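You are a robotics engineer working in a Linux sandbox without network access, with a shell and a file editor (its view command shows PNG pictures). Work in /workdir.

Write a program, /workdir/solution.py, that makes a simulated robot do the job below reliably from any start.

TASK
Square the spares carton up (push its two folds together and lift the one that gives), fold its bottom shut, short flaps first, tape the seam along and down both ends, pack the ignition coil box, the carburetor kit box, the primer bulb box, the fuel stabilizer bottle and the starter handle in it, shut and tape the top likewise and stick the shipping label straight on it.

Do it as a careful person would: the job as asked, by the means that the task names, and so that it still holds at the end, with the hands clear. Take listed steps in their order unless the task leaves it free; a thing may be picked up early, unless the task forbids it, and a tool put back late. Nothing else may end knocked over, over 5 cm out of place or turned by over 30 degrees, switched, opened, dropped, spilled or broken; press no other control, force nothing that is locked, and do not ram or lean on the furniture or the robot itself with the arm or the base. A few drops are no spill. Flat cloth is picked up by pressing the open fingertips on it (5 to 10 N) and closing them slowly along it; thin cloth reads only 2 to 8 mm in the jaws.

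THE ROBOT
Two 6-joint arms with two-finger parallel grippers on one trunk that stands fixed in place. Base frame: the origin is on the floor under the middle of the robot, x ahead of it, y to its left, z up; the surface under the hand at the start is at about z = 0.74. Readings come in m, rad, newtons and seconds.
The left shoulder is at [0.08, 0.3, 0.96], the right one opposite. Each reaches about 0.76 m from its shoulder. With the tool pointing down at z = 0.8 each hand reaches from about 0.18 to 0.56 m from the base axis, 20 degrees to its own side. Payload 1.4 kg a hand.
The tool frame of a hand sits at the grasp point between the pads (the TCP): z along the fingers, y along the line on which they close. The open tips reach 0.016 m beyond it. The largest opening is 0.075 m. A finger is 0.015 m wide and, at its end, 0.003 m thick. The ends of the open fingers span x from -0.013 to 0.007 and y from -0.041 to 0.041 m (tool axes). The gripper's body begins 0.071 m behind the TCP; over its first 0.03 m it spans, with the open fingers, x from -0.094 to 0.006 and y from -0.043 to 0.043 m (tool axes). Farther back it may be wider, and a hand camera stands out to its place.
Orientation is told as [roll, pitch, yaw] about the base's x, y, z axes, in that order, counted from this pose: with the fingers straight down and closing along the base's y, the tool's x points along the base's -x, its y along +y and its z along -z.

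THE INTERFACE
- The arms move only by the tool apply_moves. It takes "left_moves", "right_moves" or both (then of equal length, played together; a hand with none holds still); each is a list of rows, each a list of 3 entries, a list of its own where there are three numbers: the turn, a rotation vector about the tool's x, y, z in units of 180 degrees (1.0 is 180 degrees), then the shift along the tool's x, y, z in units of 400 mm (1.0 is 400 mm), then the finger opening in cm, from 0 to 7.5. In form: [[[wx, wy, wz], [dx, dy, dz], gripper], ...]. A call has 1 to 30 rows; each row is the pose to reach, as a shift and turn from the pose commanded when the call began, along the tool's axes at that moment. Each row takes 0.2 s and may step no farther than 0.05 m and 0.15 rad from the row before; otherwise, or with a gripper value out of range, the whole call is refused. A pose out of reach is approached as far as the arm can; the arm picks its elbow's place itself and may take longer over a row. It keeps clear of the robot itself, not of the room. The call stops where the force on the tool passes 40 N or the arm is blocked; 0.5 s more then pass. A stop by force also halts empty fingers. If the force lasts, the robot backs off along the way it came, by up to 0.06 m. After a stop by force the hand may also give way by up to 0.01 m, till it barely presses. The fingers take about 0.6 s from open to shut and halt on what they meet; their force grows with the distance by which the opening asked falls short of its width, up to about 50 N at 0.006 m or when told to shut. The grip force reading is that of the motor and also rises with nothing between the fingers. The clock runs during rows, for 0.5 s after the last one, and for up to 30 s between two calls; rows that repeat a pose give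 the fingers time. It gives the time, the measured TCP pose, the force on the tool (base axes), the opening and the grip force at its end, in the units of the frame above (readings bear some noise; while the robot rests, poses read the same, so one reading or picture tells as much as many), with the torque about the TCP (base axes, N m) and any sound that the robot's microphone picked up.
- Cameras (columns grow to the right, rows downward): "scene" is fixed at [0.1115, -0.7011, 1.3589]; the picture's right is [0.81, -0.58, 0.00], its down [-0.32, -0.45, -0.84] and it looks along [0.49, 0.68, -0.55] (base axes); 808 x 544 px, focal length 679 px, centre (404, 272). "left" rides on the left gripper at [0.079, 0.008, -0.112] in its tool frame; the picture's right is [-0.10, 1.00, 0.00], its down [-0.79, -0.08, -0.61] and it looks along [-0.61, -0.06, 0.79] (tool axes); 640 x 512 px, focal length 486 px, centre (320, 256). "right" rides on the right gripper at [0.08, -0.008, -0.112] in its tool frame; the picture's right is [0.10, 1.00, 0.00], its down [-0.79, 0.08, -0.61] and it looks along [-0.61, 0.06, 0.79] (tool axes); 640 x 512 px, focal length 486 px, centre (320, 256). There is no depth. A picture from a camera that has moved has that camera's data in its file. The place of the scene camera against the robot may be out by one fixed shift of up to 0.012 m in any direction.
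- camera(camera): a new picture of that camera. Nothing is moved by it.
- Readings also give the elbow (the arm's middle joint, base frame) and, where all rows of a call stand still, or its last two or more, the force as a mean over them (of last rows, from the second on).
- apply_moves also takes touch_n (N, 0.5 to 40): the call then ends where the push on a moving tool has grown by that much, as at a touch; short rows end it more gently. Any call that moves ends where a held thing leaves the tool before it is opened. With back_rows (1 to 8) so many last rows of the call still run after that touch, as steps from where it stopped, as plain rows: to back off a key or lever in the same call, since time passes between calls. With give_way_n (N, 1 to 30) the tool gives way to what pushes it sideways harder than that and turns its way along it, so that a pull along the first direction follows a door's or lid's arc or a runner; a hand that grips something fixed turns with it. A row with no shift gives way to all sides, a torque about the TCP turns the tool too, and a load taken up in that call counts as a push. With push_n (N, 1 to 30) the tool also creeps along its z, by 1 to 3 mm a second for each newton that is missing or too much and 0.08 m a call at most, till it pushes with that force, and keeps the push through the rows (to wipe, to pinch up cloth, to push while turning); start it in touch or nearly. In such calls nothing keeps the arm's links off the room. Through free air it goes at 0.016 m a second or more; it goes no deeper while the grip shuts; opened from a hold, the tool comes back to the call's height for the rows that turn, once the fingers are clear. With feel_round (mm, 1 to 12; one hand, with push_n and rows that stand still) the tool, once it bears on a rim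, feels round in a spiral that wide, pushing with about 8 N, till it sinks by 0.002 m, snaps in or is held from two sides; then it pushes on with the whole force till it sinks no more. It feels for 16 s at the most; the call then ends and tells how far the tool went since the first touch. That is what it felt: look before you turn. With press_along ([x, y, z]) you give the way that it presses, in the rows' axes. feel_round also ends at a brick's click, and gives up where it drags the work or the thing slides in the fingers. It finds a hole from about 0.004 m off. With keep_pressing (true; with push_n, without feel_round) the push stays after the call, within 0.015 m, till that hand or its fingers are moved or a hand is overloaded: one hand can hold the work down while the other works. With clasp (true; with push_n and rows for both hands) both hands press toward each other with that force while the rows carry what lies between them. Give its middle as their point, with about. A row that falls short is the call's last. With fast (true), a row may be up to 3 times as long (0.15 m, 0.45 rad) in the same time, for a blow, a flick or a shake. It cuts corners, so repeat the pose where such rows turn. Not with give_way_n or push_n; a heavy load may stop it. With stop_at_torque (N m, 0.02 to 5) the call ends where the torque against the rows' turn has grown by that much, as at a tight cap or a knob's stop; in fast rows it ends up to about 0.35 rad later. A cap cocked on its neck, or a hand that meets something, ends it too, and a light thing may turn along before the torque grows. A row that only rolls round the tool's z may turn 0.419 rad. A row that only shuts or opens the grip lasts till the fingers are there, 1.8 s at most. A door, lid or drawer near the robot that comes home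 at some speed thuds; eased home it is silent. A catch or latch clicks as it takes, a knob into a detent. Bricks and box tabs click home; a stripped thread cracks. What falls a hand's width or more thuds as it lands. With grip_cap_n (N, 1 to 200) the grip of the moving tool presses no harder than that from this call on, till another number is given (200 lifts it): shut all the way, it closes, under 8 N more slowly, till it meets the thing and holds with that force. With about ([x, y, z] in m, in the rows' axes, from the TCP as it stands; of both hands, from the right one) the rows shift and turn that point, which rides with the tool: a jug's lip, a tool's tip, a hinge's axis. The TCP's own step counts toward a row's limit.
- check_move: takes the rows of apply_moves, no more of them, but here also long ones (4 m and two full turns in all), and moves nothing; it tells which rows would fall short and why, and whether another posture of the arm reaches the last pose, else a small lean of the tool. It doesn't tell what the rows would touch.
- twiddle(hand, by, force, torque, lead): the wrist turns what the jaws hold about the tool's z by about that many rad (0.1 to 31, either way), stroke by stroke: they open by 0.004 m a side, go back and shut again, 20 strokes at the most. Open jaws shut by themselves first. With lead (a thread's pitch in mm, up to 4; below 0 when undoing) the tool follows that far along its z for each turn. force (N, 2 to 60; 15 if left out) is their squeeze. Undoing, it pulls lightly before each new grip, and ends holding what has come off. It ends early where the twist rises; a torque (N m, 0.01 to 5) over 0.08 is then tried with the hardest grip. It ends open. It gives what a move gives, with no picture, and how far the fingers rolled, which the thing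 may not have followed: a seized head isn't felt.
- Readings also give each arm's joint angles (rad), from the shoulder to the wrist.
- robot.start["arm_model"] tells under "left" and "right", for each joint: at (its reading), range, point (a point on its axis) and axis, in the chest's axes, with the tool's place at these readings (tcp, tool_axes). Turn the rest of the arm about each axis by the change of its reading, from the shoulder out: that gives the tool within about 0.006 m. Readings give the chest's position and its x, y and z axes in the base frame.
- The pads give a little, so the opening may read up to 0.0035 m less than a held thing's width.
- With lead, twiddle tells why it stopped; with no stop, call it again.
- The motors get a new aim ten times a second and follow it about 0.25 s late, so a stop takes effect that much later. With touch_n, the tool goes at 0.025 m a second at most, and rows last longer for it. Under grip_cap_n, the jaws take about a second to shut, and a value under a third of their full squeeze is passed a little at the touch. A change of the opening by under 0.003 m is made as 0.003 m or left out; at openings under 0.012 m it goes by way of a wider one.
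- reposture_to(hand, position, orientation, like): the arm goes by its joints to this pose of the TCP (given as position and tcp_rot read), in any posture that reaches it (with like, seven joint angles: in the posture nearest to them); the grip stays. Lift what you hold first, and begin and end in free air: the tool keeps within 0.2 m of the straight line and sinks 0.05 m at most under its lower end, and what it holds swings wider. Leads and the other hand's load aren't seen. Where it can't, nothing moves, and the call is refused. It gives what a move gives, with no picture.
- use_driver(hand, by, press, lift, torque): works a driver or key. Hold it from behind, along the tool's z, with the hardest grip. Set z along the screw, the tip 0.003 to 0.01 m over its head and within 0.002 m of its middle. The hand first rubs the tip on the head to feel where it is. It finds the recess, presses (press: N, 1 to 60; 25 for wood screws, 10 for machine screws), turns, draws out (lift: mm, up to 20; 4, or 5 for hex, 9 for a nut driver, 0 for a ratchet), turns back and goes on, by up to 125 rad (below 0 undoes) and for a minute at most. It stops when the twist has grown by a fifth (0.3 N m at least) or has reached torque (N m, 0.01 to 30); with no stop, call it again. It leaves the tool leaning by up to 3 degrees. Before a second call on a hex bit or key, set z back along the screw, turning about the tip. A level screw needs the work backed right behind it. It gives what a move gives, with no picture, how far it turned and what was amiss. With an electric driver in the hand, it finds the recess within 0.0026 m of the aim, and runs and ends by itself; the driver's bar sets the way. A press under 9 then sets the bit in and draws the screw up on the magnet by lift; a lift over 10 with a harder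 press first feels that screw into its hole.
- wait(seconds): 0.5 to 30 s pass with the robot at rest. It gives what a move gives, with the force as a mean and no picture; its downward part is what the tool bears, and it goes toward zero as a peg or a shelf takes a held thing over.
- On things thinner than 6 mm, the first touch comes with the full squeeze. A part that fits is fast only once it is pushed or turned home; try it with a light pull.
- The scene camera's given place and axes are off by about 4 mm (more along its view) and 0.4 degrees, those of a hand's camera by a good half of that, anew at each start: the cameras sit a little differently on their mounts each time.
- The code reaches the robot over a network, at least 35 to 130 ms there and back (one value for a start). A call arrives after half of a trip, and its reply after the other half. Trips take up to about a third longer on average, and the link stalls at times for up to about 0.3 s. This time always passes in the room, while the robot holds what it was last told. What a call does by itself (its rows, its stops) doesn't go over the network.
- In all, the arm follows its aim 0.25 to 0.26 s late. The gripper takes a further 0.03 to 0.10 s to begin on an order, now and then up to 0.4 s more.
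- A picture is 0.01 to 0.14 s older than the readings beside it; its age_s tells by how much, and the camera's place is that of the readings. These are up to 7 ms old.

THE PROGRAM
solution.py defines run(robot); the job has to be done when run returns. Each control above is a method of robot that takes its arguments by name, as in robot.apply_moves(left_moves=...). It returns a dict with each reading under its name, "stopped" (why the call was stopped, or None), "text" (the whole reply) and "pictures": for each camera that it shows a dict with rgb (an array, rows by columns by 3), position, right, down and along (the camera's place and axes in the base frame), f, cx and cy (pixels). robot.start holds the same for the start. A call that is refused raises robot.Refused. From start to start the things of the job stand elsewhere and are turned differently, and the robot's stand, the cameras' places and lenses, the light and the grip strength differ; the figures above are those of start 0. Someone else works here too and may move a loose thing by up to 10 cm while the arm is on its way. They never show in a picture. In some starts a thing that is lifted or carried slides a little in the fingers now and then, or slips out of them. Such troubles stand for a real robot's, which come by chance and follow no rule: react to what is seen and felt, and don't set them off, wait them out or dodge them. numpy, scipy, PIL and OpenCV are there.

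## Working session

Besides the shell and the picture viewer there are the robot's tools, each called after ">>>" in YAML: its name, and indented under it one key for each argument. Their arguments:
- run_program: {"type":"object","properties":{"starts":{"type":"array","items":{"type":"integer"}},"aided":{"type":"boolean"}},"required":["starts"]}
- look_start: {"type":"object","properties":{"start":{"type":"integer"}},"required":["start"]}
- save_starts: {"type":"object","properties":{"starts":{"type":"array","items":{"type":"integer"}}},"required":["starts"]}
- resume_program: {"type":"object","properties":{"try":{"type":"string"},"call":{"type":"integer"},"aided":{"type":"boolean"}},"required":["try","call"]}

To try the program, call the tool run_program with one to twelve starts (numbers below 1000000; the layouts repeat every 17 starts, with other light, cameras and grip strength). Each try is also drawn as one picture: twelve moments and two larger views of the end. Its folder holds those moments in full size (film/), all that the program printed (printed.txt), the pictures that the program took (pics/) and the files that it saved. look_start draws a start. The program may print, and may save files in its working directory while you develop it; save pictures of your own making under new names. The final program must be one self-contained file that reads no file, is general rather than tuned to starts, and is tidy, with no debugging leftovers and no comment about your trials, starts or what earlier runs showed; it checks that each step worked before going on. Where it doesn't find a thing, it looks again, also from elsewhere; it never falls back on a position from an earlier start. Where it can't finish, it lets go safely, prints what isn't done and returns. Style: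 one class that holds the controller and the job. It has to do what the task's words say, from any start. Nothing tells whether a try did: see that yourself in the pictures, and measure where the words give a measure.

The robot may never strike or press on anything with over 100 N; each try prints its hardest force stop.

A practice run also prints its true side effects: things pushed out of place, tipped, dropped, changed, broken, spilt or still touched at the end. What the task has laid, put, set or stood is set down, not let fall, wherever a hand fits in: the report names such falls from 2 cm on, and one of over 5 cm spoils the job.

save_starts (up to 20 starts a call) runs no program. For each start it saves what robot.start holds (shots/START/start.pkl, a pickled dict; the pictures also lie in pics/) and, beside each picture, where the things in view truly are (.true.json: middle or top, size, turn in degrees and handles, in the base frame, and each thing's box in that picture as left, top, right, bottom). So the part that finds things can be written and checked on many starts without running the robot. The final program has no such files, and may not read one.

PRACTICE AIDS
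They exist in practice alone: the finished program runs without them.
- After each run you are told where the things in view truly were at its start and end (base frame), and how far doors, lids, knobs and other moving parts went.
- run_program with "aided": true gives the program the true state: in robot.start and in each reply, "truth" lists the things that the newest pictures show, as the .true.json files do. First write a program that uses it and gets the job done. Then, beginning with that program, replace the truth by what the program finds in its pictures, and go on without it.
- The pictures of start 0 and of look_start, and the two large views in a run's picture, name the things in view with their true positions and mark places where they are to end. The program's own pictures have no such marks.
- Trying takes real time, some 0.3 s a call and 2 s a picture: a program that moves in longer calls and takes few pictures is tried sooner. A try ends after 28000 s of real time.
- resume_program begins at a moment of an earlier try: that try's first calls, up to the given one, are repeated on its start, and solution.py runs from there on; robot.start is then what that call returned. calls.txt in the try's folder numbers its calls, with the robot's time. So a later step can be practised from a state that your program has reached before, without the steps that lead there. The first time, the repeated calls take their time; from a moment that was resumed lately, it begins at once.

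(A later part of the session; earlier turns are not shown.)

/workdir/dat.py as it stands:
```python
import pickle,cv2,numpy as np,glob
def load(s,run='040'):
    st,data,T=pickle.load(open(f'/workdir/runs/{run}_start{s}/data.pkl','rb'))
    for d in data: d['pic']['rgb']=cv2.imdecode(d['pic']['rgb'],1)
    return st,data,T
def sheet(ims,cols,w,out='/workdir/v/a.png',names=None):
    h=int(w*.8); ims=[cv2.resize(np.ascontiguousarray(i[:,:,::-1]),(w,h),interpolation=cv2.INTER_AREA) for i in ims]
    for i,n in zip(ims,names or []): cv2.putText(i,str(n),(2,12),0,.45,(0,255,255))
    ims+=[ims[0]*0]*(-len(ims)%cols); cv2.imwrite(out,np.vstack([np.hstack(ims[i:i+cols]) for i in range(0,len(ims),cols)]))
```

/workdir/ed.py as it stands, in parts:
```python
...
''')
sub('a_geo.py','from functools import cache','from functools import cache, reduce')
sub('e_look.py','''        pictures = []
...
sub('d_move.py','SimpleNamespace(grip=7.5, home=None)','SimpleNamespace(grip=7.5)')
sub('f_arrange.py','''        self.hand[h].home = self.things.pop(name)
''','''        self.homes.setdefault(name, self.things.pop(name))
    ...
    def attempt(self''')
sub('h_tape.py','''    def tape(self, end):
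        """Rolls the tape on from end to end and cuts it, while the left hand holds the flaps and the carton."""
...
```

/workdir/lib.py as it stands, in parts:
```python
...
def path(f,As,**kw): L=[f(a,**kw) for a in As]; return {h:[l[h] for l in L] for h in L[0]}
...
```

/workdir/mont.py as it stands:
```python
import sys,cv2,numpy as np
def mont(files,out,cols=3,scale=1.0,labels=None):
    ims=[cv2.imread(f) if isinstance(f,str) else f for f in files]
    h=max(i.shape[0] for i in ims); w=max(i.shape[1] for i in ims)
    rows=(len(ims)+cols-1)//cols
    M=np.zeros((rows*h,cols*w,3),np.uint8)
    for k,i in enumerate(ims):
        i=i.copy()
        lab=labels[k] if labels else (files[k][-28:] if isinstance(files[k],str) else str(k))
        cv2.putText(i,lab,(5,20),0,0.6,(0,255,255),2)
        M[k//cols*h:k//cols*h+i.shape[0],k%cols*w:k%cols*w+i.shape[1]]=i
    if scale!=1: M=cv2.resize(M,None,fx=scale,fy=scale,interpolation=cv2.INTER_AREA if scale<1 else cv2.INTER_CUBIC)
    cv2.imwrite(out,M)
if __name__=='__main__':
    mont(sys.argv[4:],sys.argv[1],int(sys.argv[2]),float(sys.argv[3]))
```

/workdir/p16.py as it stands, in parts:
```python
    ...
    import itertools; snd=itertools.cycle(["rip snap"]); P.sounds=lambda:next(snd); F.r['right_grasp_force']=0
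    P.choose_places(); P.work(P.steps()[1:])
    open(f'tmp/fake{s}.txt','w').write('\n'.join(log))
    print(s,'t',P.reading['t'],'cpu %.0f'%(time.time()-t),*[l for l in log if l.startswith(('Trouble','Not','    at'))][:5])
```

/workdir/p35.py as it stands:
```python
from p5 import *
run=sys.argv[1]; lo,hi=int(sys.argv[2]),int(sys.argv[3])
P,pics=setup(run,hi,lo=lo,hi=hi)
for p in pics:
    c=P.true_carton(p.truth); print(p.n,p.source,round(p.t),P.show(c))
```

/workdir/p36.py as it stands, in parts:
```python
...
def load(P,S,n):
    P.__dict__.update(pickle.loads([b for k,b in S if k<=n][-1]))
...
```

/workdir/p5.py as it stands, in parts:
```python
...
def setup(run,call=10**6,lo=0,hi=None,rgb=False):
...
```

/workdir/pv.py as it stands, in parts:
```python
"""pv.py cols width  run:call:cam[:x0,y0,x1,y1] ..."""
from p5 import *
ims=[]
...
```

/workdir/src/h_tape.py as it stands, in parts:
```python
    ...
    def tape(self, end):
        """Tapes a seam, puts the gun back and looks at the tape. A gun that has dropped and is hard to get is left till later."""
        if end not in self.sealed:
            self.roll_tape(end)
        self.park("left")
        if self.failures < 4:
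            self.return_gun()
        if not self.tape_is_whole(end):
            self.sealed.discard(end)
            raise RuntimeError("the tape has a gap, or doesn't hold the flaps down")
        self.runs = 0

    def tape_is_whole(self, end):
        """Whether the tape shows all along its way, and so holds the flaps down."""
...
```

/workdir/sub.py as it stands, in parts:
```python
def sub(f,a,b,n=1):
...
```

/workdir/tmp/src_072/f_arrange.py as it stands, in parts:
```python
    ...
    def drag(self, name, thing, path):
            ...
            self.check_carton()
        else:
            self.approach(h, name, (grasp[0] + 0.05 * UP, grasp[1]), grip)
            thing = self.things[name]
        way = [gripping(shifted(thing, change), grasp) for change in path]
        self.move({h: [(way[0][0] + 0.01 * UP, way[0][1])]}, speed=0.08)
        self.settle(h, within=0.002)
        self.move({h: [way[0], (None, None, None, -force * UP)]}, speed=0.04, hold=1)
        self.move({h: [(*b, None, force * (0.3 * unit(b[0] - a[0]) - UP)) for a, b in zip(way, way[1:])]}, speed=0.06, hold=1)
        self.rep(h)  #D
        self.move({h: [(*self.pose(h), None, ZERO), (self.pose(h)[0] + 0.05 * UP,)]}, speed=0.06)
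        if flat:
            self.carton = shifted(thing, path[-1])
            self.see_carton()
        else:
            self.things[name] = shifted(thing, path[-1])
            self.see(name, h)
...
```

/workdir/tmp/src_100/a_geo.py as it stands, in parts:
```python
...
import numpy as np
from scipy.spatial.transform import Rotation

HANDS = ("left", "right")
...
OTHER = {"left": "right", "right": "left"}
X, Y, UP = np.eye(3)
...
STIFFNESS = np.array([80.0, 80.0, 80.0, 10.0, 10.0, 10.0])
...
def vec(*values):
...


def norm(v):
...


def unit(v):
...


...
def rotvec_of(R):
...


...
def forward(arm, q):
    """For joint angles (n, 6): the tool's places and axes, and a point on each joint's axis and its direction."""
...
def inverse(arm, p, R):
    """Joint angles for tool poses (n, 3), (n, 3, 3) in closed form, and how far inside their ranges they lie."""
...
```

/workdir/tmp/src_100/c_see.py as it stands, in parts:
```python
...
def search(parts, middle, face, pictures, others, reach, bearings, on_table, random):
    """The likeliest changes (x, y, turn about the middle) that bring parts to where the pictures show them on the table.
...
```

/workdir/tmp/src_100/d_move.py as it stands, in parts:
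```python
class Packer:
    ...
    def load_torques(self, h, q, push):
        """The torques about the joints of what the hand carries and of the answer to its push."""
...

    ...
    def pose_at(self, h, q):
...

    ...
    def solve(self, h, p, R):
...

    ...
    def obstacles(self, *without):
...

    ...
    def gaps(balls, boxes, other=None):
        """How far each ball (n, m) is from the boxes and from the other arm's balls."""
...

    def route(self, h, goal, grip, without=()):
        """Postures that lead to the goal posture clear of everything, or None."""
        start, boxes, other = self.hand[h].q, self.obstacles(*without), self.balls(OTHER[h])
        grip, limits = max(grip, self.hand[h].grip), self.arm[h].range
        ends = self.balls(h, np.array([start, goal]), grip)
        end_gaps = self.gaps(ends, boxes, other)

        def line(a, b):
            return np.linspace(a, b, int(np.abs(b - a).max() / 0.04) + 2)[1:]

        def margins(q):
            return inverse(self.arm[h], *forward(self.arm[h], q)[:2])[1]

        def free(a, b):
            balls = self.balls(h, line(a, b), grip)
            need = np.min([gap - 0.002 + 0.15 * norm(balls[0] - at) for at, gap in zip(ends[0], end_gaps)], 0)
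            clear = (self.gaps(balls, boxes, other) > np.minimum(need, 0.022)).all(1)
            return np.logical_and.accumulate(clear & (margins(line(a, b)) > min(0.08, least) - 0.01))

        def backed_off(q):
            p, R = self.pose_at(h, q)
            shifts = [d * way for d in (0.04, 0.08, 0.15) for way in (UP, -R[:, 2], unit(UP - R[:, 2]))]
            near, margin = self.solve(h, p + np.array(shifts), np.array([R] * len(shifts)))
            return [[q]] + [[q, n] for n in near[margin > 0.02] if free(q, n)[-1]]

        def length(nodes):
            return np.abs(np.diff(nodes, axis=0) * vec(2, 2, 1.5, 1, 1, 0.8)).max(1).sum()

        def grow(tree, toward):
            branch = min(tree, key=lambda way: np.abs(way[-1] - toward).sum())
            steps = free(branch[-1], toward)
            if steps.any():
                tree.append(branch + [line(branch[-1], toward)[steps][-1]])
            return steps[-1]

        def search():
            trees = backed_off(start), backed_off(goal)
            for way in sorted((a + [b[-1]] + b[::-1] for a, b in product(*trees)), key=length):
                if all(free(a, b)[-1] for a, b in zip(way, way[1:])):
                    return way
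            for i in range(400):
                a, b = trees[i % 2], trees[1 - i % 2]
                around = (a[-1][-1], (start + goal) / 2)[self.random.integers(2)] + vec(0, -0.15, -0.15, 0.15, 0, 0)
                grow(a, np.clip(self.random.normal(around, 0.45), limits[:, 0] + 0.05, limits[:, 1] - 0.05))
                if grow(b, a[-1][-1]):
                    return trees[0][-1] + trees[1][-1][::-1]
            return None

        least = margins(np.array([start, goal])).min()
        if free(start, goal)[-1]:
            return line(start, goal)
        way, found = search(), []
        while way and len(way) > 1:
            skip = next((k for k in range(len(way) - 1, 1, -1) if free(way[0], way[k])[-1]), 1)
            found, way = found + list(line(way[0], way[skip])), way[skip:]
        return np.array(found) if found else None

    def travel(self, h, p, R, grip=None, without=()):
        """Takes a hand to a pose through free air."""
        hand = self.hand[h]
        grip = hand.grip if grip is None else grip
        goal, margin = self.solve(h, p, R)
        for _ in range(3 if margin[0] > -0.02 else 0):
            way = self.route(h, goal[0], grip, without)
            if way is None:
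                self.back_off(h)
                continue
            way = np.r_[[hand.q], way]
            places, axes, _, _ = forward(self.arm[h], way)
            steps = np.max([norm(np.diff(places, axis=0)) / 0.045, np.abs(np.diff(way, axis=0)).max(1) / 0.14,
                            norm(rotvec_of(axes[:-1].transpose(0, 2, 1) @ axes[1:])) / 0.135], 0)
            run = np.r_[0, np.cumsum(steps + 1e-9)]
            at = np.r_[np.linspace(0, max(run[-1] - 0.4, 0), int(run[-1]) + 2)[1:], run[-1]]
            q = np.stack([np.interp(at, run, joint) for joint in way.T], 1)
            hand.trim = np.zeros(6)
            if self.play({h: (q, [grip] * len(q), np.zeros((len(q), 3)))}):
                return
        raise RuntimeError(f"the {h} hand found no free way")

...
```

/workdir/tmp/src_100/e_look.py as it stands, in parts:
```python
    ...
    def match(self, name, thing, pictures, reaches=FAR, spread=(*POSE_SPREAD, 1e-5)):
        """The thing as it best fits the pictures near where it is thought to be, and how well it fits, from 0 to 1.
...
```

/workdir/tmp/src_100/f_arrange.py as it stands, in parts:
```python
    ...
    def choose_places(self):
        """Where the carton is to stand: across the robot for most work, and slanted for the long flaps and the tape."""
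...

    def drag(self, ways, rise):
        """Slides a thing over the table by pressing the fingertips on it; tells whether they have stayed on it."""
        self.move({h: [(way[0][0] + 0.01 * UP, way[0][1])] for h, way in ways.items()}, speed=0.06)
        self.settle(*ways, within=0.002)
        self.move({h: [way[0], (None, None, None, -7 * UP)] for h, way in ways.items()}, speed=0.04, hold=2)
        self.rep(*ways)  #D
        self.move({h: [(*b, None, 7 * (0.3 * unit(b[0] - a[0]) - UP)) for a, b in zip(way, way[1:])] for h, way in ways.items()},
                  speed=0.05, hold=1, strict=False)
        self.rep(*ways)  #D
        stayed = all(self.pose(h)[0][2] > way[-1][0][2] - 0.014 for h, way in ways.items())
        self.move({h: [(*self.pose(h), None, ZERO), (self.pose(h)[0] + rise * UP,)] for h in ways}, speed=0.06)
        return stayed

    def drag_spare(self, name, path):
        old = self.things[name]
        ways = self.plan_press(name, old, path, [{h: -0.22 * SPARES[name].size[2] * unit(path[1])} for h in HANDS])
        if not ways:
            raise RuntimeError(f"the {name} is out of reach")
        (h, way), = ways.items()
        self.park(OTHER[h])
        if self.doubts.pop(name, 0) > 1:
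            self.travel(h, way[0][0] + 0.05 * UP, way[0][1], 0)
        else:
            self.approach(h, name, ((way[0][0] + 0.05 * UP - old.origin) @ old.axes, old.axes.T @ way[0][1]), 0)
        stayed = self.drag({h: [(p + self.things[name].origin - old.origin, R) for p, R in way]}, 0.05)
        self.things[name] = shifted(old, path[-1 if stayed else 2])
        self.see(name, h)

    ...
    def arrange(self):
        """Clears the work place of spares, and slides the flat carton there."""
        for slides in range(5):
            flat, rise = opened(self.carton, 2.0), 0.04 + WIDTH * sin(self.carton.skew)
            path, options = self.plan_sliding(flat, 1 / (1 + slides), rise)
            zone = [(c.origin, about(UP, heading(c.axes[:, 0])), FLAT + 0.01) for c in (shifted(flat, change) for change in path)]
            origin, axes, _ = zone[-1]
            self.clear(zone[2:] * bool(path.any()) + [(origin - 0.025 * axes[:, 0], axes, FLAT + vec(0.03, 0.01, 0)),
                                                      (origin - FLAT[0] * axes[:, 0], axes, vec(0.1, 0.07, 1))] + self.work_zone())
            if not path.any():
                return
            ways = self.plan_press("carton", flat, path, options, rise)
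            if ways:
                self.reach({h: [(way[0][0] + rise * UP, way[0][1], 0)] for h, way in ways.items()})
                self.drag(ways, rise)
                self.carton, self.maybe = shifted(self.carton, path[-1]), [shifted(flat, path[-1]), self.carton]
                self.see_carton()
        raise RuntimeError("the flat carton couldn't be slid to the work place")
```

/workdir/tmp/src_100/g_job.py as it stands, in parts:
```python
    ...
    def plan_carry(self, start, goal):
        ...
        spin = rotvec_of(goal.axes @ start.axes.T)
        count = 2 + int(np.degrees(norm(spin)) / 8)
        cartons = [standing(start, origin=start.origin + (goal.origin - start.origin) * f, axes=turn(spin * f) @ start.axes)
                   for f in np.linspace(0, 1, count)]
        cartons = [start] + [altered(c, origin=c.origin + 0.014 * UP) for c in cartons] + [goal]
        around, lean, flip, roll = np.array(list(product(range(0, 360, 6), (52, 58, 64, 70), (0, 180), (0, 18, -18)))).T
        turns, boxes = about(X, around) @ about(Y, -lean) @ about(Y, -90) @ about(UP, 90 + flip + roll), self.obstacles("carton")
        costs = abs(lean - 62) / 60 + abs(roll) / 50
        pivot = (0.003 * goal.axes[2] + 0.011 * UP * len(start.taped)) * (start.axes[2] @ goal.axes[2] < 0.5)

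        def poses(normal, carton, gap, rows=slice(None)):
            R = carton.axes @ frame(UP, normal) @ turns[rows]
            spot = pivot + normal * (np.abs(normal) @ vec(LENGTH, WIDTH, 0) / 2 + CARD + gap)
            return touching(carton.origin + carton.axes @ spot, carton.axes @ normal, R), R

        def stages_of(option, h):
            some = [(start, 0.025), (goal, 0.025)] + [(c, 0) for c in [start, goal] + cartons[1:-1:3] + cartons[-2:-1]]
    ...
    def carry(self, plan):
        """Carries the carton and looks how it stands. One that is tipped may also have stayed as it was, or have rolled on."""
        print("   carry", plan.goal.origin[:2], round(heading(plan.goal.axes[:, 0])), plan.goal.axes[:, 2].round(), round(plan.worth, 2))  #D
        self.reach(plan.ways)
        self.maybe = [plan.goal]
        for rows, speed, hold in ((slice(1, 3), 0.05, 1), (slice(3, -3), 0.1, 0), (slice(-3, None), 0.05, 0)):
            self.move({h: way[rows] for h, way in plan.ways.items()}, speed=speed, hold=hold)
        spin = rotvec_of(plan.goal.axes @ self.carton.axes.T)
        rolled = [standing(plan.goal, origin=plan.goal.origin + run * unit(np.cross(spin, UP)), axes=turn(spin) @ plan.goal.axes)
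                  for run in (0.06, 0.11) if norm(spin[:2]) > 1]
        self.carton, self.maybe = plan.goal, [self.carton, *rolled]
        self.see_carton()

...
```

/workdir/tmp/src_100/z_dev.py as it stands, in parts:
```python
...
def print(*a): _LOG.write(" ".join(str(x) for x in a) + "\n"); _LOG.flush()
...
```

```bash
cd /workdir && python3 p35.py 100_start76 212 252 2>&1 | cut -c1-170; cat p41.py | head -30; grep -n "def find\b" -A3 src/e_look.py | head -3
```

```text
212 right 392 at [0.425 0.009 0.818] x -81.1 z [ 0.99  0.15 -0.  ] skew 85 bot [1 0 0 0] top [? ? 0 1]
213 scene 392 at [0.425 0.009 0.818] x -81.0 z [ 0.99  0.16 -0.  ] skew 85 bot [1 0 0 0] top [? 0 0 ?]
216 scene 403 at [0.425 0.009 0.818] x -81.1 z [ 0.99  0.15 -0.  ] skew 85 bot [1 0 0 0] top [? 0 ? 1]
217 left 403 at [0.425 0.009 0.818] x -81.1 z [ 0.99  0.15 -0.  ] skew 85 bot [1 0 0 0] top [0 0 0 1]
218 right 403 at [0.425 0.009 0.818] x -81.1 z [ 0.99  0.15 -0.  ] skew 85 bot [1 0 0 0] top [0 0 0 1]
223 left 416 at [ 0.388 -0.011  0.818] x -84.6 z [-1.   -0.09 -0.  ] skew 83 bot [1 0 0 ?] top [0 0 0 1]
225 right 419 at [ 0.388 -0.011  0.818] x -84.6 z [-1.   -0.09 -0.  ] skew 83 bot [1 0 ? 0] top [0 0 0 1]
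226 scene 419 at [ 0.388 -0.011  0.818] x -84.6 z [-1.   -0.09 -0.  ] skew 83 bot [1 0 ? 0] top [0 0 0 1]
229 scene 427 at [ 0.388 -0.011  0.818] x -84.6 z [-1.   -0.09 -0.  ] skew 83 bot [1 0 ? 0] top [0 0 ? 1]
230 left 427 at [ 0.388 -0.011  0.818] x -84.6 z [-1.   -0.09 -0.  ] skew 83 bot [1 0 ? 0] top [0 0 ? 1]
231 right 427 at [ 0.388 -0.011  0.818] x -84.6 z [-1.   -0.09 -0.  ] skew 83 bot [1 0 ? 0] top [0 0 ? 1]
236 left 436 at [ 0.395 -0.006  0.818] x -90.4 z [-1.    0.01 -0.  ] skew 83 bot [1 0 0 ?] top [0 0 0 1]
238 right 438 at [ 0.394 -0.006  0.818] x -90.3 z [-1.    0.01  0.  ] skew 83 bot [1 0 ? 0] top [0 0 0 1]
239 scene 438 at [ 0.394 -0.006  0.818] x -90.3 z [-1.    0.01  0.  ] skew 83 bot [1 0 ? 0] top [0 0 0 1]
242 scene 448 at [ 0.394 -0.006  0.818] x -90.3 z [-1.    0.01 -0.  ] skew 83 bot [? 0 ? 0] top [0 0 0 1]
243 left 448 at [ 0.395 -0.006  0.818] x -90.3 z [-1.    0.01 -0.  ] skew 83 bot [1 0 ? 0] top [0 0 0 1]
244 right 448 at [ 0.395 -0.006  0.818] x -90.3 z [-1.    0.01 -0.  ] skew 83 bot [1 0 0 0] top [0 0 ? 1]
249 left 462 at [ 0.392 -0.006  0.864] x -91.8 z [-0. -0.  1.] skew 87 bot [1 0 0 ?] top [0 0 0 1]
251 right 464 at [ 0.392 -0.006  0.864] x -91.8 z [-0. -0.  1.] skew 87 bot [? 0 0 0] top [0 0 0 1]
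252 scene 464 at [ 0.392 -0.006  0.864] x -91.7 z [ 0. -0.  1.] skew 87 bot [? 0 ? 0] top [0 0 0 1]
import re,glob,sys,numpy as np,pickle
from p5 import *
out={}
for f in sorted(glob.glob('runs/0[89][49]_start*/log.txt')):
    L=open(f).read().split('\n'); run=f.split('/')[1]; prev=None; calls=[]
    for i,l in enumerate(L):
        m=re.match(r'\s+carry \[(.*?)\] (\S+) \[(.*?)\]',l)
        if m:
            z=np.array(m[3].split(),float); g=np.array(m[1].split(),float)
            k=next((re.search(r'#(\d+)',x)[1] for x in L[i+1:i+4] if 'find carton' in x),None)
            if k and (prev is None or z@prev<0.5): calls.append((int(k),g,z,prev))
            prev=z
    S=[];fh=open(f'runs/{run}/states.pkl','rb')
    try:
        while True: S.append(pickle.load(fh))
    except EOFError: pass
    row=[]
    for k,g,z,prev in calls:
        b=next((b for n,b in S if n>=k),None)
        if b is None: continue
        c=pickle.loads(b)['carton']; row.append('%s dx %4.0f'%(z.astype(int),1e3*(c.origin[0]-g[0])))
    print(run,' | '.join(row))
107:    def find(self, name, guesses, pictures, reach=0.2):
108-        """The best match to one of the guesses, or, where none is good, to what lies within reach of them."""
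109-        def better(old, new):
```

```bash
cd /workdir && cat > p47.py <<'E'
import re,glob,sys
for f in sorted(glob.glob(f'runs/{sys.argv[1]}_start*/log.txt')):
    L=open(f).read().split('\n'); row=[]
    for i,l in enumerate(L):
        m=re.match(r'\s+carry \[(.*?)\] (\S+) \[(.*?)\] (\S+)',l)
        if m:
            z=[round(float(x)) for x in m[3].split()]; n='xyz'[[abs(a) for a in z].index(1)]; n=('+' if sum(z)>0 else '-')+n
            k=next((re.search(r'sk (\d+/\d+)',x) for x in L[i+1:i+4] if 'find carton' in x),None)
            row.append(f"{n}{m[2]}({k and k[1]})")
        if l.startswith('MARK') and row and row[-1]!='|': row.append('|')
    print(f.split('/')[1][9:],*row[:11])
E
python3 p47.py 100
```

```text
67 +x-90(89/89) -z-90(89/89) | -z-36(91/90) | -z-90(90/90) -x-90(90/90) +z-90(90/90) | +z-36(89/90) |
68 +x-90(89/90) -z-90(89/89) | -z-30(89/89) | -z-90(88/88) -x-90(88/88) +z-90(88/88) | +z-61(87/88) +z-47(88/88)
69 -z-90(92/92) | -z-36(92/91) | -z-36(89/88)
70 -z-90(91/91) | -z-36(89/88) | -z-90(89/88) -x-90(89/87) +z-90(88/87) |
71 +x-90(88/89) -z-90(89/89) | -z-36(90/88) | -z-90(87/88) -x-90(87/87) +z-90(88/87) | +z-36(87/87) |
72 +x-90(86/86) -z-90(87/87) | -z-36(90/90) | -z-90(87/87) -x-90(88/88) +z-90(88/88) |
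73 +x-90(88/88) -z-90(87/89) | -z-36(92/91) | -z-90(89/90) -x-90(90/90) +z-90(91/90) | +z-36(91/90) |
74 +x-90(89/89) -z-90(91/91) | -z-36(88/88) | -z-90(88/88) -x-90(88/88) +z-90(88/88) |
75 +x-90(89/89) +x-90(89/89) -z-90(88/88) | -z-36(91/91) | -z-90(90/89) -x-90(89/89) +z-90(89/89) | +z-63(89/89)
76 -z-90(96/83) +x-90(97/83) -z-90(93/87) | -z-36(92/87) | -z-90(92/88) -x-90(93/88) +z-90(93/88) |
77 +x-90(88/88) -z-90(88/88) | -z-36(91/90) | -z-90(87/88) -x-90(88/88) +z-90(88/88) |
78 +x-90(88/88) -z-90(90/90) | -z-36(92/92) | -z-90(88/88) -x-90(90/88) +z-90(89/88) |
```

```bash
cd /workdir && sed -n 1528p solution.py; grep -n "#57[4-8]\|#58[0-9]" runs/100_start72/log.txt | head; grep -n "^57[4-8]\|^ *57[4-8]" runs/100_start72/calls.txt | cut -c1-200; python3 pv.py 3 520 100_72:579:scene 100_77:460:scene 100_77:455:left; ls runs/100_start72/*.jpg | head -30 | tail -12; ls runs/100_start77/*.jpg | tail -12
```

```text
        self.move({h: [way[0], (None, None, None, -7 * UP)] for h, way in ways.items()}, speed=0.04, hold=2)
259:    at move:857 < drag:1528 < drag_spare:1548 < bring:1601 < pack:2152 #578
261:   find carton #587 -5 -5 -0 mm -0.6 deg sk 88/87 0.95 336
574:574 958.9 s apply_moves
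575:575 960.3 s apply_moves
576:576 961.3 s apply_moves
577:577 962.3 s apply_moves
578:578 964.8 s apply_moves
runs/100_start72/s12_packed_left.jpg
runs/100_start72/s12_packed_scene.jpg
runs/100_start72/s13_packed_left.jpg
runs/100_start72/s13_packed_scene.jpg
runs/100_start72/s14_trouble_scene.jpg
runs/100_start72/s15_trouble_scene.jpg
runs/100_start72/s16_trouble_scene.jpg
runs/100_start72/s17_trouble_scene.jpg
runs/100_start72/s18_trouble_scene.jpg
runs/100_start72/s19_trouble_scene.jpg
runs/100_start72/s20_trouble_scene.jpg
runs/100_start72/s21_end_scene.jpg
runs/100_start77/s09_half_scene.jpg
runs/100_start77/s10_bent_scene.jpg
runs/100_start77/s11_packed_left.jpg
runs/100_start77/s11_packed_scene.jpg
runs/100_start77/s12_trouble_scene.jpg
runs/100_start77/s13_trouble_scene.jpg
runs/100_start77/s14_trouble_scene.jpg
runs/100_start77/s15_trouble_scene.jpg
runs/100_start77/s16_trouble_scene.jpg
runs/100_start77/s17_trouble_scene.jpg
runs/100_start77/s18_trouble_scene.jpg
runs/100_start77/s19_end_scene.jpg
```

```bash
cd /workdir && cat > p48.py <<'E'
from p5 import *
import re
def states(run):
    f=open(f'runs/{run}/states.pkl','rb')
    try:
        while True: yield pickle.load(f)
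    except EOFError: pass
for run in sorted(os.path.basename(d) for d in glob.glob('runs/100_start*')+glob.glob('runs/094_start60')):
    P,_=setup(run,100,lo=10**6); big=[]
    L=open(f'runs/{run}/log.txt').read(); stops=[int(x) for x in re.findall(r'STOP (\d+) .*?blocked',L)]
    for n,b in states(run):
        d=pickle.loads(b)
        for h in HANDS:
            hand=d['hand'][h]; arm=d['arm'][h]
            if norm(hand.push)>3 or (n+1 in stops and h=='left'):
                p,R,_,_=forward(arm,hand.q-arm.error[:6])
                if n+1 in stops:
                    P.hand=d['hand']; P.arm=d['arm']; ld=P.load_torques(h,hand.q,-7*UP)[0]; p2,R2,_,_=forward(arm,hand.q-arm.error[:6]-ld/STIFFNESS)
                    print(run,'STOP',n+1,'%.0f mm %.1f deg'%(1e3*norm(p2-p)[0],np.degrees(norm(rotvec_of(R2[0].T@R[0])))),np.degrees(ld/STIFFNESS).round(1))
                else: big.append((round(1e3*norm(hand.command[0]-p[0])),round(np.degrees(norm(rotvec_of(hand.command[1].T@R[0])))),n,h[0],round(norm(hand.push))))
    print(run,sorted(set(big))[::-1][:3],sorted(set(big),key=lambda x:-x[1])[:2])
E
python3 p48.py 2>&1 | uniq | cut -c1-200
```

```text
094_start60 STOP 485 85 mm 13.0 deg [ 0.  -3.3 -2.1 -7.3  0.3 -1.1]
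094_start60 STOP 500 82 mm 12.7 deg [ 0.  -3.3 -2.1 -7.   0.3 -1.1]
094_start60 [(109, 21, 719, 'l', 15), (109, 21, 718, 'l', 15), (109, 21, 717, 'l', 15)] [(102, 21, 257, 'l', 15), (109, 21, 718, 'l', 15)]
100_start67 [(99, 19, 786, 'l', 15), (99, 19, 785, 'l', 15), (99, 19, 784, 'l', 15)] [(96, 19, 231, 'l', 15), (96, 19, 232, 'l', 15)]
100_start68 [(102, 18, 204, 'r', 18), (100, 19, 845, 'l', 15), (100, 19, 844, 'l', 15)] [(95, 19, 371, 'l', 15), (96, 19, 338, 'l', 15)]
100_start69 [(105, 22, 554, 'l', 15), (105, 22, 553, 'l', 15), (105, 22, 552, 'l', 15)] [(105, 22, 553, 'l', 15), (105, 22, 554, 'l', 15)]
100_start70 [(97, 19, 346, 'l', 15), (97, 19, 345, 'l', 15), (97, 19, 344, 'l', 15)] [(84, 20, 181, 'r', 18), (92, 20, 214, 'r', 19)]
100_start71 [(110, 21, 852, 'l', 15), (110, 21, 851, 'l', 15), (110, 21, 850, 'l', 15)] [(110, 21, 851, 'l', 15), (110, 21, 849, 'l', 15)]
100_start72 STOP 578 79 mm 12.1 deg [ 0.  -3.3 -2.1 -6.8 -1.4  0.8]
100_start72 STOP 595 79 mm 12.2 deg [ 0.  -3.3 -2.1 -6.8 -0.8  0.2]
100_start72 STOP 612 80 mm 12.2 deg [ 0.  -3.3 -2.1 -6.8 -1.1  0.5]
100_start72 STOP 628 83 mm 12.6 deg [ 0.  -3.4 -2.1 -7.3 -1.5  0.6]
100_start72 STOP 660 80 mm 12.1 deg [ 0.  -3.3 -2.1 -6.8 -1.4  0.8]
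100_start72 STOP 680 79 mm 12.1 deg [ 0.  -3.3 -2.1 -6.8 -1.4  0.8]
100_start72 [(99, 21, 325, 'l', 15), (99, 21, 324, 'l', 15), (99, 21, 323, 'l', 15)] [(99, 21, 322, 'l', 15), (99, 21, 321, 'l', 15)]
100_start73 [(111, 21, 811, 'l', 15), (111, 21, 810, 'l', 15), (111, 21, 809, 'l', 15)] [(111, 21, 810, 'l', 15), (111, 21, 808, 'l', 15)]
100_start74 [(104, 20, 152, 'r', 19), (99, 20, 151, 'r', 19), (96, 19, 286, 'l', 15)] [(99, 20, 151, 'r', 19), (104, 20, 152, 'r', 19)]
100_start75 [(101, 19, 1005, 'l', 15), (101, 19, 1004, 'l', 15), (101, 19, 1003, 'l', 15)] [(95, 20, 151, 'r', 18), (101, 19, 1003, 'l', 15)]
100_start76 [(99, 20, 369, 'l', 15), (99, 20, 368, 'l', 15), (99, 20, 367, 'l', 15)] [(99, 20, 369, 'l', 15), (99, 20, 368, 'l', 15)]
100_start77 STOP 459 82 mm 12.5 deg [ 0.  -3.3 -2.1 -6.7  0.6  1.1]
100_start77 [(101, 21, 327, 'l', 15), (101, 21, 326, 'l', 15), (101, 21, 325, 'l', 15)] [(101, 21, 327, 'l', 15), (101, 21, 326, 'l', 15)]
100_start78 [(96, 19, 352, 'l', 15), (96, 19, 351, 'l', 15), (96, 19, 350, 'l', 15)] [(96, 19, 349, 'l', 15), (96, 19, 347, 'l', 15)]
```

```bash
cd /workdir && python3 mont.py v/a.png 2 1 runs/100_start72/s14_trouble_scene.jpg runs/100_start77/s12_trouble_scene.jpg && echo ok
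```

```text
ok
```

View /workdir/v/a.png

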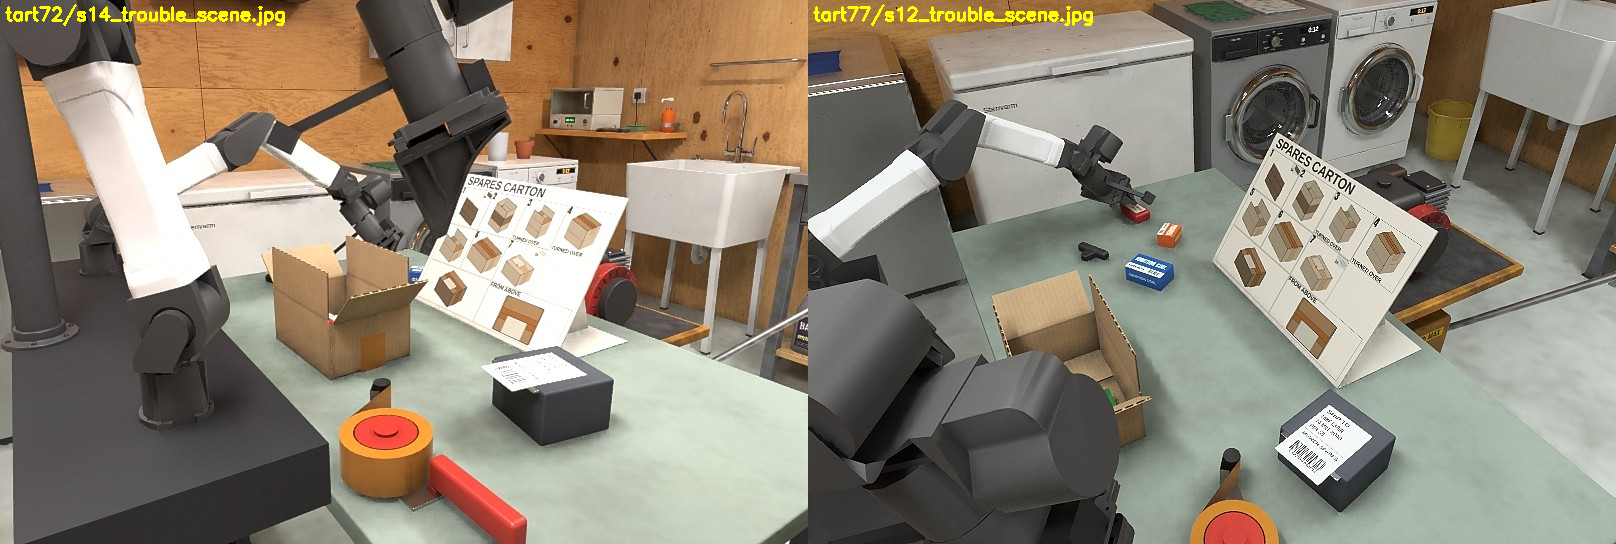

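```bash
cd /workdir && cat > p49.py <<'E'
from p5 import *
import re
def states(run):
    f=open(f'runs/{run}/states.pkl','rb')
    try:
        while True: yield pickle.load(f)
    except EOFError: pass
for d in sorted(glob.glob('runs/07[3-5]_start*')+glob.glob('runs/0[89][49]_start*')):
    run=os.path.basename(d); L=open(d+'/log.txt').read()
    ev=re.findall(r'Trouble: the (.*?) has slipped.*?\n    at .*? #(\d+)',L)
    if not ev: continue
    S=dict(states(run))
    for name,n in ev:
        k=max(x for x in S if x<=int(n)); st=pickle.loads(S[k]); t=st['things'].get(name); h=st['astray'][1] if st.get('astray') else 'left'
        p=forward(st['arm'][h],st['hand'][h].q)[0][0]
        print(run[:3],run[9:],name[:7],h[0],p.round(2),'carton',st['carton'].origin[:2].round(2))
E
python3 p49.py
```

```text
073 1 carbure l [0.44 0.32 0.82] carton [0.39 0.  ]
073 1 starter l [0.37 0.35 0.79] carton [0.39 0.  ]
073 10 starter l [0.34 0.38 0.83] carton [ 0.33 -0.06]
073 6 fuel st l [0.5  0.27 0.82] carton [ 0.39 -0.  ]
073 8 starter l [0.44 0.24 1.11] carton [0.4 0. ]
074 10 fuel st l [0.5  0.17 0.83] carton [ 0.33 -0.06]
074 14 tape gu l [0.26 0.44 1.05] carton [ 0.43 -0.02]
074 14 tape gu l [0.34 0.02 0.93] carton [ 0.43 -0.02]
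074 16 tape gu l [0.26 0.44 1.04] carton [ 0.43 -0.02]
074 6 fuel st l [0.41 0.28 0.83] carton [0.39 0.  ]
074 6 fuel st l [0.41 0.07 0.91] carton [0.39 0.  ]
075 17 starter l [0.23 0.34 0.81] carton [0.41 0.04]
084 32 ignitio r [ 0.41 -0.28  0.84] carton [0.38 0.01]
084 32 tape gu r [-0.19 -0.56  0.84] carton [ 0.42 -0.02]
089 49 starter r [ 0.23 -0.55  0.94] carton [0.39 0.01]
089 50 tape gu r [ 0.42 -0.46  0.83] carton [ 0.42 -0.02]
089 50 fuel st l [0.53 0.27 0.95] carton [ 0.39 -0.  ]
089 50 starter l [0.37 0.29 0.97] carton [ 0.39 -0.  ]
089 51 ignitio l [0.5  0.09 1.11] carton [0.38 0.02]
094 55 carbure l [0.37 0.19 0.97] carton [0.39 0.  ]
094 61 starter l [0.49 0.08 1.29] carton [0.39 0.  ]
094 65 tape gu r [ 0.38 -0.44  0.83] carton [ 0.42 -0.02]
094 65 tape gu r [ 0.49 -0.41  1.04] carton [ 0.42 -0.02]
```

```bash
cd /workdir && python3 - <<'E'
from sub import sub
sub('g_job.py','pivot = (0.003 * goal','pivot = (0.005 * goal')
sub('g_job.py','''for run in (0.06, 0.11) if norm(spin[:2]) > 1]
        self.carton, self.maybe = plan.goal, [self.carton, *rolled]''','''for run in (0, 0.06, 0.11) if norm(spin[:2]) > 1]
        self.carton, self.maybe = plan.goal, [*rolled, self.carton]''')
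sub('f_arrange.py','''    def drag(self, ways, rise):''','''    def drag(self, ways, rise, force):''')
sub('f_arrange.py','''(None, None, None, -7 * UP)] for h, way in ways.items()}, speed=0.04, hold=2)''','''(None, None, None, -force * UP)] for h, way in ways.items()}, speed=0.04, hold=2, strict=False)''')
sub('f_arrange.py','''None, 7 * (0.3 * unit''','''None, force * (0.3 * unit''')
sub('f_arrange.py','''for p, R in way]}, 0.05)''','''for p, R in way]}, 0.05, 4.5)''')
sub('f_arrange.py','''self.drag(ways, rise)''','''self.drag(ways, rise, 7)''')
sub('h_tape.py','''        if not self.tape_is_whole(end):
            self.sealed.discard(end)
            raise RuntimeError("the tape has a gap, or doesn't hold the flaps down")
''','''        if not self.tape_is_whole(end):
            if self.runs < 4 or end not in self.carton.taped:
                self.sealed.discard(end)
                raise RuntimeError("the tape has a gap, or doesn't hold the flaps down")
            print("The tape holds the flaps, but may have a gap.")
''')
s=open('p16.py').read()
s=s.replace("    P.choose_places();","""    rt=P.route; Z=[]
    def route(h,goal,grip,without=()):
        w=rt(h,goal,grip,without)
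        if w is not None and P.hand[h].load: Z.append('%s %.2f'%(P.hand[h].load[:3],forward(P.arm[h],w)[0][:,2].max()))
        return w
    P.route=route
    P.choose_places();""").replace("    print(s,'t'","    print(s,*Z) if os.environ.get('Z') else 0\n    print(s,'t'")
open('p16.py','w').write(s)
E
Z=1 ./p16.sh 0 1 2 3 10 15 4 5
```

```text
0 sta 0.83 car 0.82 pri 0.83 tap 1.15 tap 1.27 car 0.82 car 0.97 fue 0.98 ign 1.17 pri 0.99 sta 1.18 tap 1.12 tap 1.03 lab 0.98
0 t 903.4 cpu 36
2 ign 0.83 fue 0.83 tap 1.15 tap 1.29 car 0.97 fue 1.29 ign 1.17 pri 0.98 sta 1.32 tap 1.12 tap 1.37 lab 0.99
2 t 866.8 cpu 38
10 sta 0.82 pri 0.83 ign 0.83 fue 0.83 tap 1.15 tap 1.29 car 1.05 fue 0.98 ign 0.97 pri 0.98 sta 0.97 tap 1.12 tap 1.11 lab 1.01
10 t 905.5 cpu 38
4 sta 0.83 pri 0.83 tap 1.15 tap 1.51 car 0.87 car 0.97 fue 0.98 ign 0.83 ign 1.30 pri 1.22 sta 1.06 tap 1.12 tap 1.36 lab 1.35
4 t 915.9 cpu 34
1 sta 0.82 car 0.82 tap 1.15 tap 1.39 car 1.04 fue 1.17 ign 1.39 pri 0.99 sta 1.00 tap 1.12 tap 1.41 lab 1.01
1 t 886.5 cpu 42
3 sta 0.83 fue 0.83 tap 1.15 tap 1.42 car 0.82 car 1.10 fue 1.11 ign 1.19 pri 1.37 sta 1.02 tap 1.12 tap 1.32 lab 0.98
3 t 891.5 cpu 39
15 fue 1.17 sta 1.38 pri 1.04 ign 1.21 car 1.23 tap 1.36 tap 1.30 car 1.25 car 0.98 fue 1.27 ign 1.20 pri 1.29 sta 1.27 tap 1.30 tap 1.60 lab 1.18
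15 t 1093.3 cpu 52
5 sta 0.82 fue 0.82 tap 1.15 tap 1.49 car 1.04 fue 0.98 ign 1.41 pri 1.05 sta 1.16 tap 1.12 tap 1.53 lab 1.02
5 t 905.3 cpu 36
```

```bash
cd /workdir && sed -n 1,22p src/a_geo.py && cp src/d_move.py tmp/d_move_rrt.py && python3 - <<'E'
s=open('src/d_move.py').read()
a=s.index("    def route(self, h, goal, grip, without=()):"); b=s.index("    def travel(self")
new='''    def route(self, h, goal, grip, without=()):
        """Postures that lead to the goal posture clear of everything, or None. What the hand holds is carried low."""
        arm, start, boxes, other = self.arm[h], self.hand[h].q, self.obstacles(*without), self.balls(OTHER[h])
        grip = max(grip, self.hand[h].grip)
        ends = self.balls(h, np.array([start, goal]), grip)
        end_gaps = self.gaps(ends, boxes, other)

        def line(a, b):
            return np.linspace(a, b, int(np.abs(b - a).max() / 0.04) + 2)[1:]

        def margins(q):
            return inverse(arm, *forward(arm, q)[:2])[1]

        def clear(q, room=0.022):
            balls = self.balls(h, q, grip)
            need = np.min([gap - 0.002 + 0.15 * norm(balls[0] - at) for at, gap in zip(ends[0], end_gaps)], 0)
            return (self.gaps(balls, boxes, other) > np.minimum(need, room)).all(1) & (margins(q) > min(0.08, least) - 0.01)

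        def backed_off(q):
            p, R = self.pose_at(h, q)
            shifts = [d * way for d in (0.04, 0.08, 0.12, 0.16) for way in (UP, -R[:, 2], unit(UP - R[:, 2]))]
            near, margin = self.solve(h, p + np.array(shifts), np.array([R] * len(shifts)))
            return [q, *near[margin > 0.02]]

        def stations(count):
            """Postures with room to spare round the straight way, half of them not far over the table."""
            shares = np.clip(self.random.uniform(-0.3, 1.3, (2 * count, 1)), 0, 1)
            q = start + (goal - start) * shares + self.random.normal(0, 0.55 * self.random.random((2 * count, 1)), (2 * count, 6))
            p, R, _, _ = forward(arm, q[count:])
            q[count:] = inverse(arm, np.c_[p[:, :2], self.random.uniform(0.85, 1.15, count)], R)[0]
            q = np.clip(q, arm.range[:, 0] + 0.05, arm.range[:, 1] - 0.05)
            return [posture for part in np.array_split(q, count // 100) for posture in part[clear(part, 0.035)]]

        def search(nodes):
            lengths = (np.abs(nodes[:, None] - nodes) * vec(2, 2, 1.5, 1, 1, 0.8)).max(2)
            high = 5 * np.maximum(forward(arm, nodes)[0][:, 2] - 0.95, 0) * bool(self.hand[h].load)
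            linked = lengths <= np.sort(lengths)[:, :30].max(1, keepdims=True)
            costs, tried = csr_matrix((linked | linked.T) * (lengths + 0.1) * (1 + high + high[:, None])), set()
            for _ in range(400):
                onward, way = dijkstra(costs, indices=1, return_predecessors=True)[1], [0]
                while way[-1] not in (1, -9999):
                    way.append(onward[way[-1]])
                if way[-1] != 1:
                    return None
                for a, b in set(zip(way, way[1:])) - tried:
                    tried.add((a, b))
                    if not clear(line(nodes[a], nodes[b])).all():
                        costs[a, b] = costs[b, a] = np.inf
                        way = []
                if way:
                    return np.concatenate([line(nodes[a], nodes[b]) for a, b in zip(way, way[1:])])
            return None

        least = margins(np.array([start, goal])).min()
        if clear(line(start, goal)).all():
            return line(start, goal)
        for count in (300, 700):
            way = search(np.array([start, goal, *backed_off(start)[1:], *backed_off(goal)[1:], *stations(count)]))
            if way is not None:
                return way
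        return None

'''
open('src/d_move.py','w').write(s[:a]+new+s[b:])
from sub import sub
sub('a_geo.py','from scipy.spatial','from scipy.sparse import csr_matrix\nfrom scipy.sparse.csgraph import dijkstra\nfrom scipy.spatial')
s=open('p16.py').read()
s=s.replace("w=rt(h,goal,grip,without)\n","t0=time.time(); w=rt(h,goal,grip,without); t0=time.time()-t0\n        if w is None or t0>2: Z.append('[%s %.0fs]'%(w is not None,t0))\n")
open('p16.py','w').write(s)
E
Z=1 ./p16.sh 0 1 2 3 10 15 4 5
```

```text
"""Squares a flat carton up, shuts and tapes its bottom, packs it, shuts and tapes its top and labels it."""
import re
from collections import Counter
from functools import cache, reduce
from contextlib import suppress
from itertools import product
from types import SimpleNamespace

import cv2
import numpy as np
from scipy.spatial.transform import Rotation

HANDS = ("left", "right")
SIDE = {"left": 1, "right": -1}
OTHER = {"left": "right", "right": "left"}
X, Y, UP = np.eye(3)
ZERO = np.zeros(3)
DOWN = np.diag([-1.0, 1.0, -1.0])
CUBE = np.array(list(product((-1, 0, 1), repeat=3)))
TABLE = 0.74

# The arms: which of the seven readings are real joints, how stiff they are (N m / rad), the lag that
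0 sta 0.83 car 0.82 pri 0.83 tap 1.05 tap 1.14 car 0.82 car 0.97 fue 0.96 ign 1.01 pri 0.96 sta 1.00 tap 0.99 tap 1.08 lab 0.97
0 t 912.8 cpu 40
2 ign 0.83 fue 0.83 tap 1.05 tap 1.14 car 1.01 fue 0.98 ign 0.97 pri 0.97 sta 0.96 tap 0.99 tap 1.08 [False 2s] lab 1.02
2 t 870.5 cpu 42
10 sta 0.82 pri 0.83 ign 0.83 fue 0.83 tap 1.05 tap 1.14 car 0.97 fue 0.95 ign 0.98 pri 0.95 sta 0.97 tap 0.97 tap 1.08 lab 0.97
10 t 920.3 cpu 40
4 sta 0.83 pri 0.83 tap 1.05 tap 1.19 car 0.88 car 0.98 fue 0.98 ign 0.83 ign 1.00 pri 0.98 sta 0.96 tap 1.02 tap 1.06 lab 0.99
4 t 925.2 cpu 38
1 sta 0.82 car 0.82 tap 1.05 tap 1.21 car 0.99 fue 1.02 ign 0.99 pri 0.97 sta 0.95 tap 1.00 tap 1.12 lab 0.96
1 t 900.7 cpu 43
3 sta 0.83 fue 0.83 tap 1.05 tap 1.10 car 0.82 car 0.97 fue 0.97 ign 0.99 pri 0.97 sta 0.97 tap 1.00 tap 1.12 lab 0.97
3 t 904.7 cpu 39
15 fue 1.03 sta 0.95 pri 0.92 ign 1.14 car 1.15 tap 1.05 tap 1.15 car 0.99 car 0.98 fue 1.15 ign 1.09 pri 0.99 sta 1.02 tap 1.10 tap 1.13 lab 1.13
15 t 1119.5 cpu 46
5 sta 0.82 fue 0.82 tap 1.06 tap 1.15 car 1.00 fue 0.96 ign 1.02 pri 0.98 sta 0.99 tap 0.99 tap 1.12 lab 1.00
5 t 918.3 cpu 42
```

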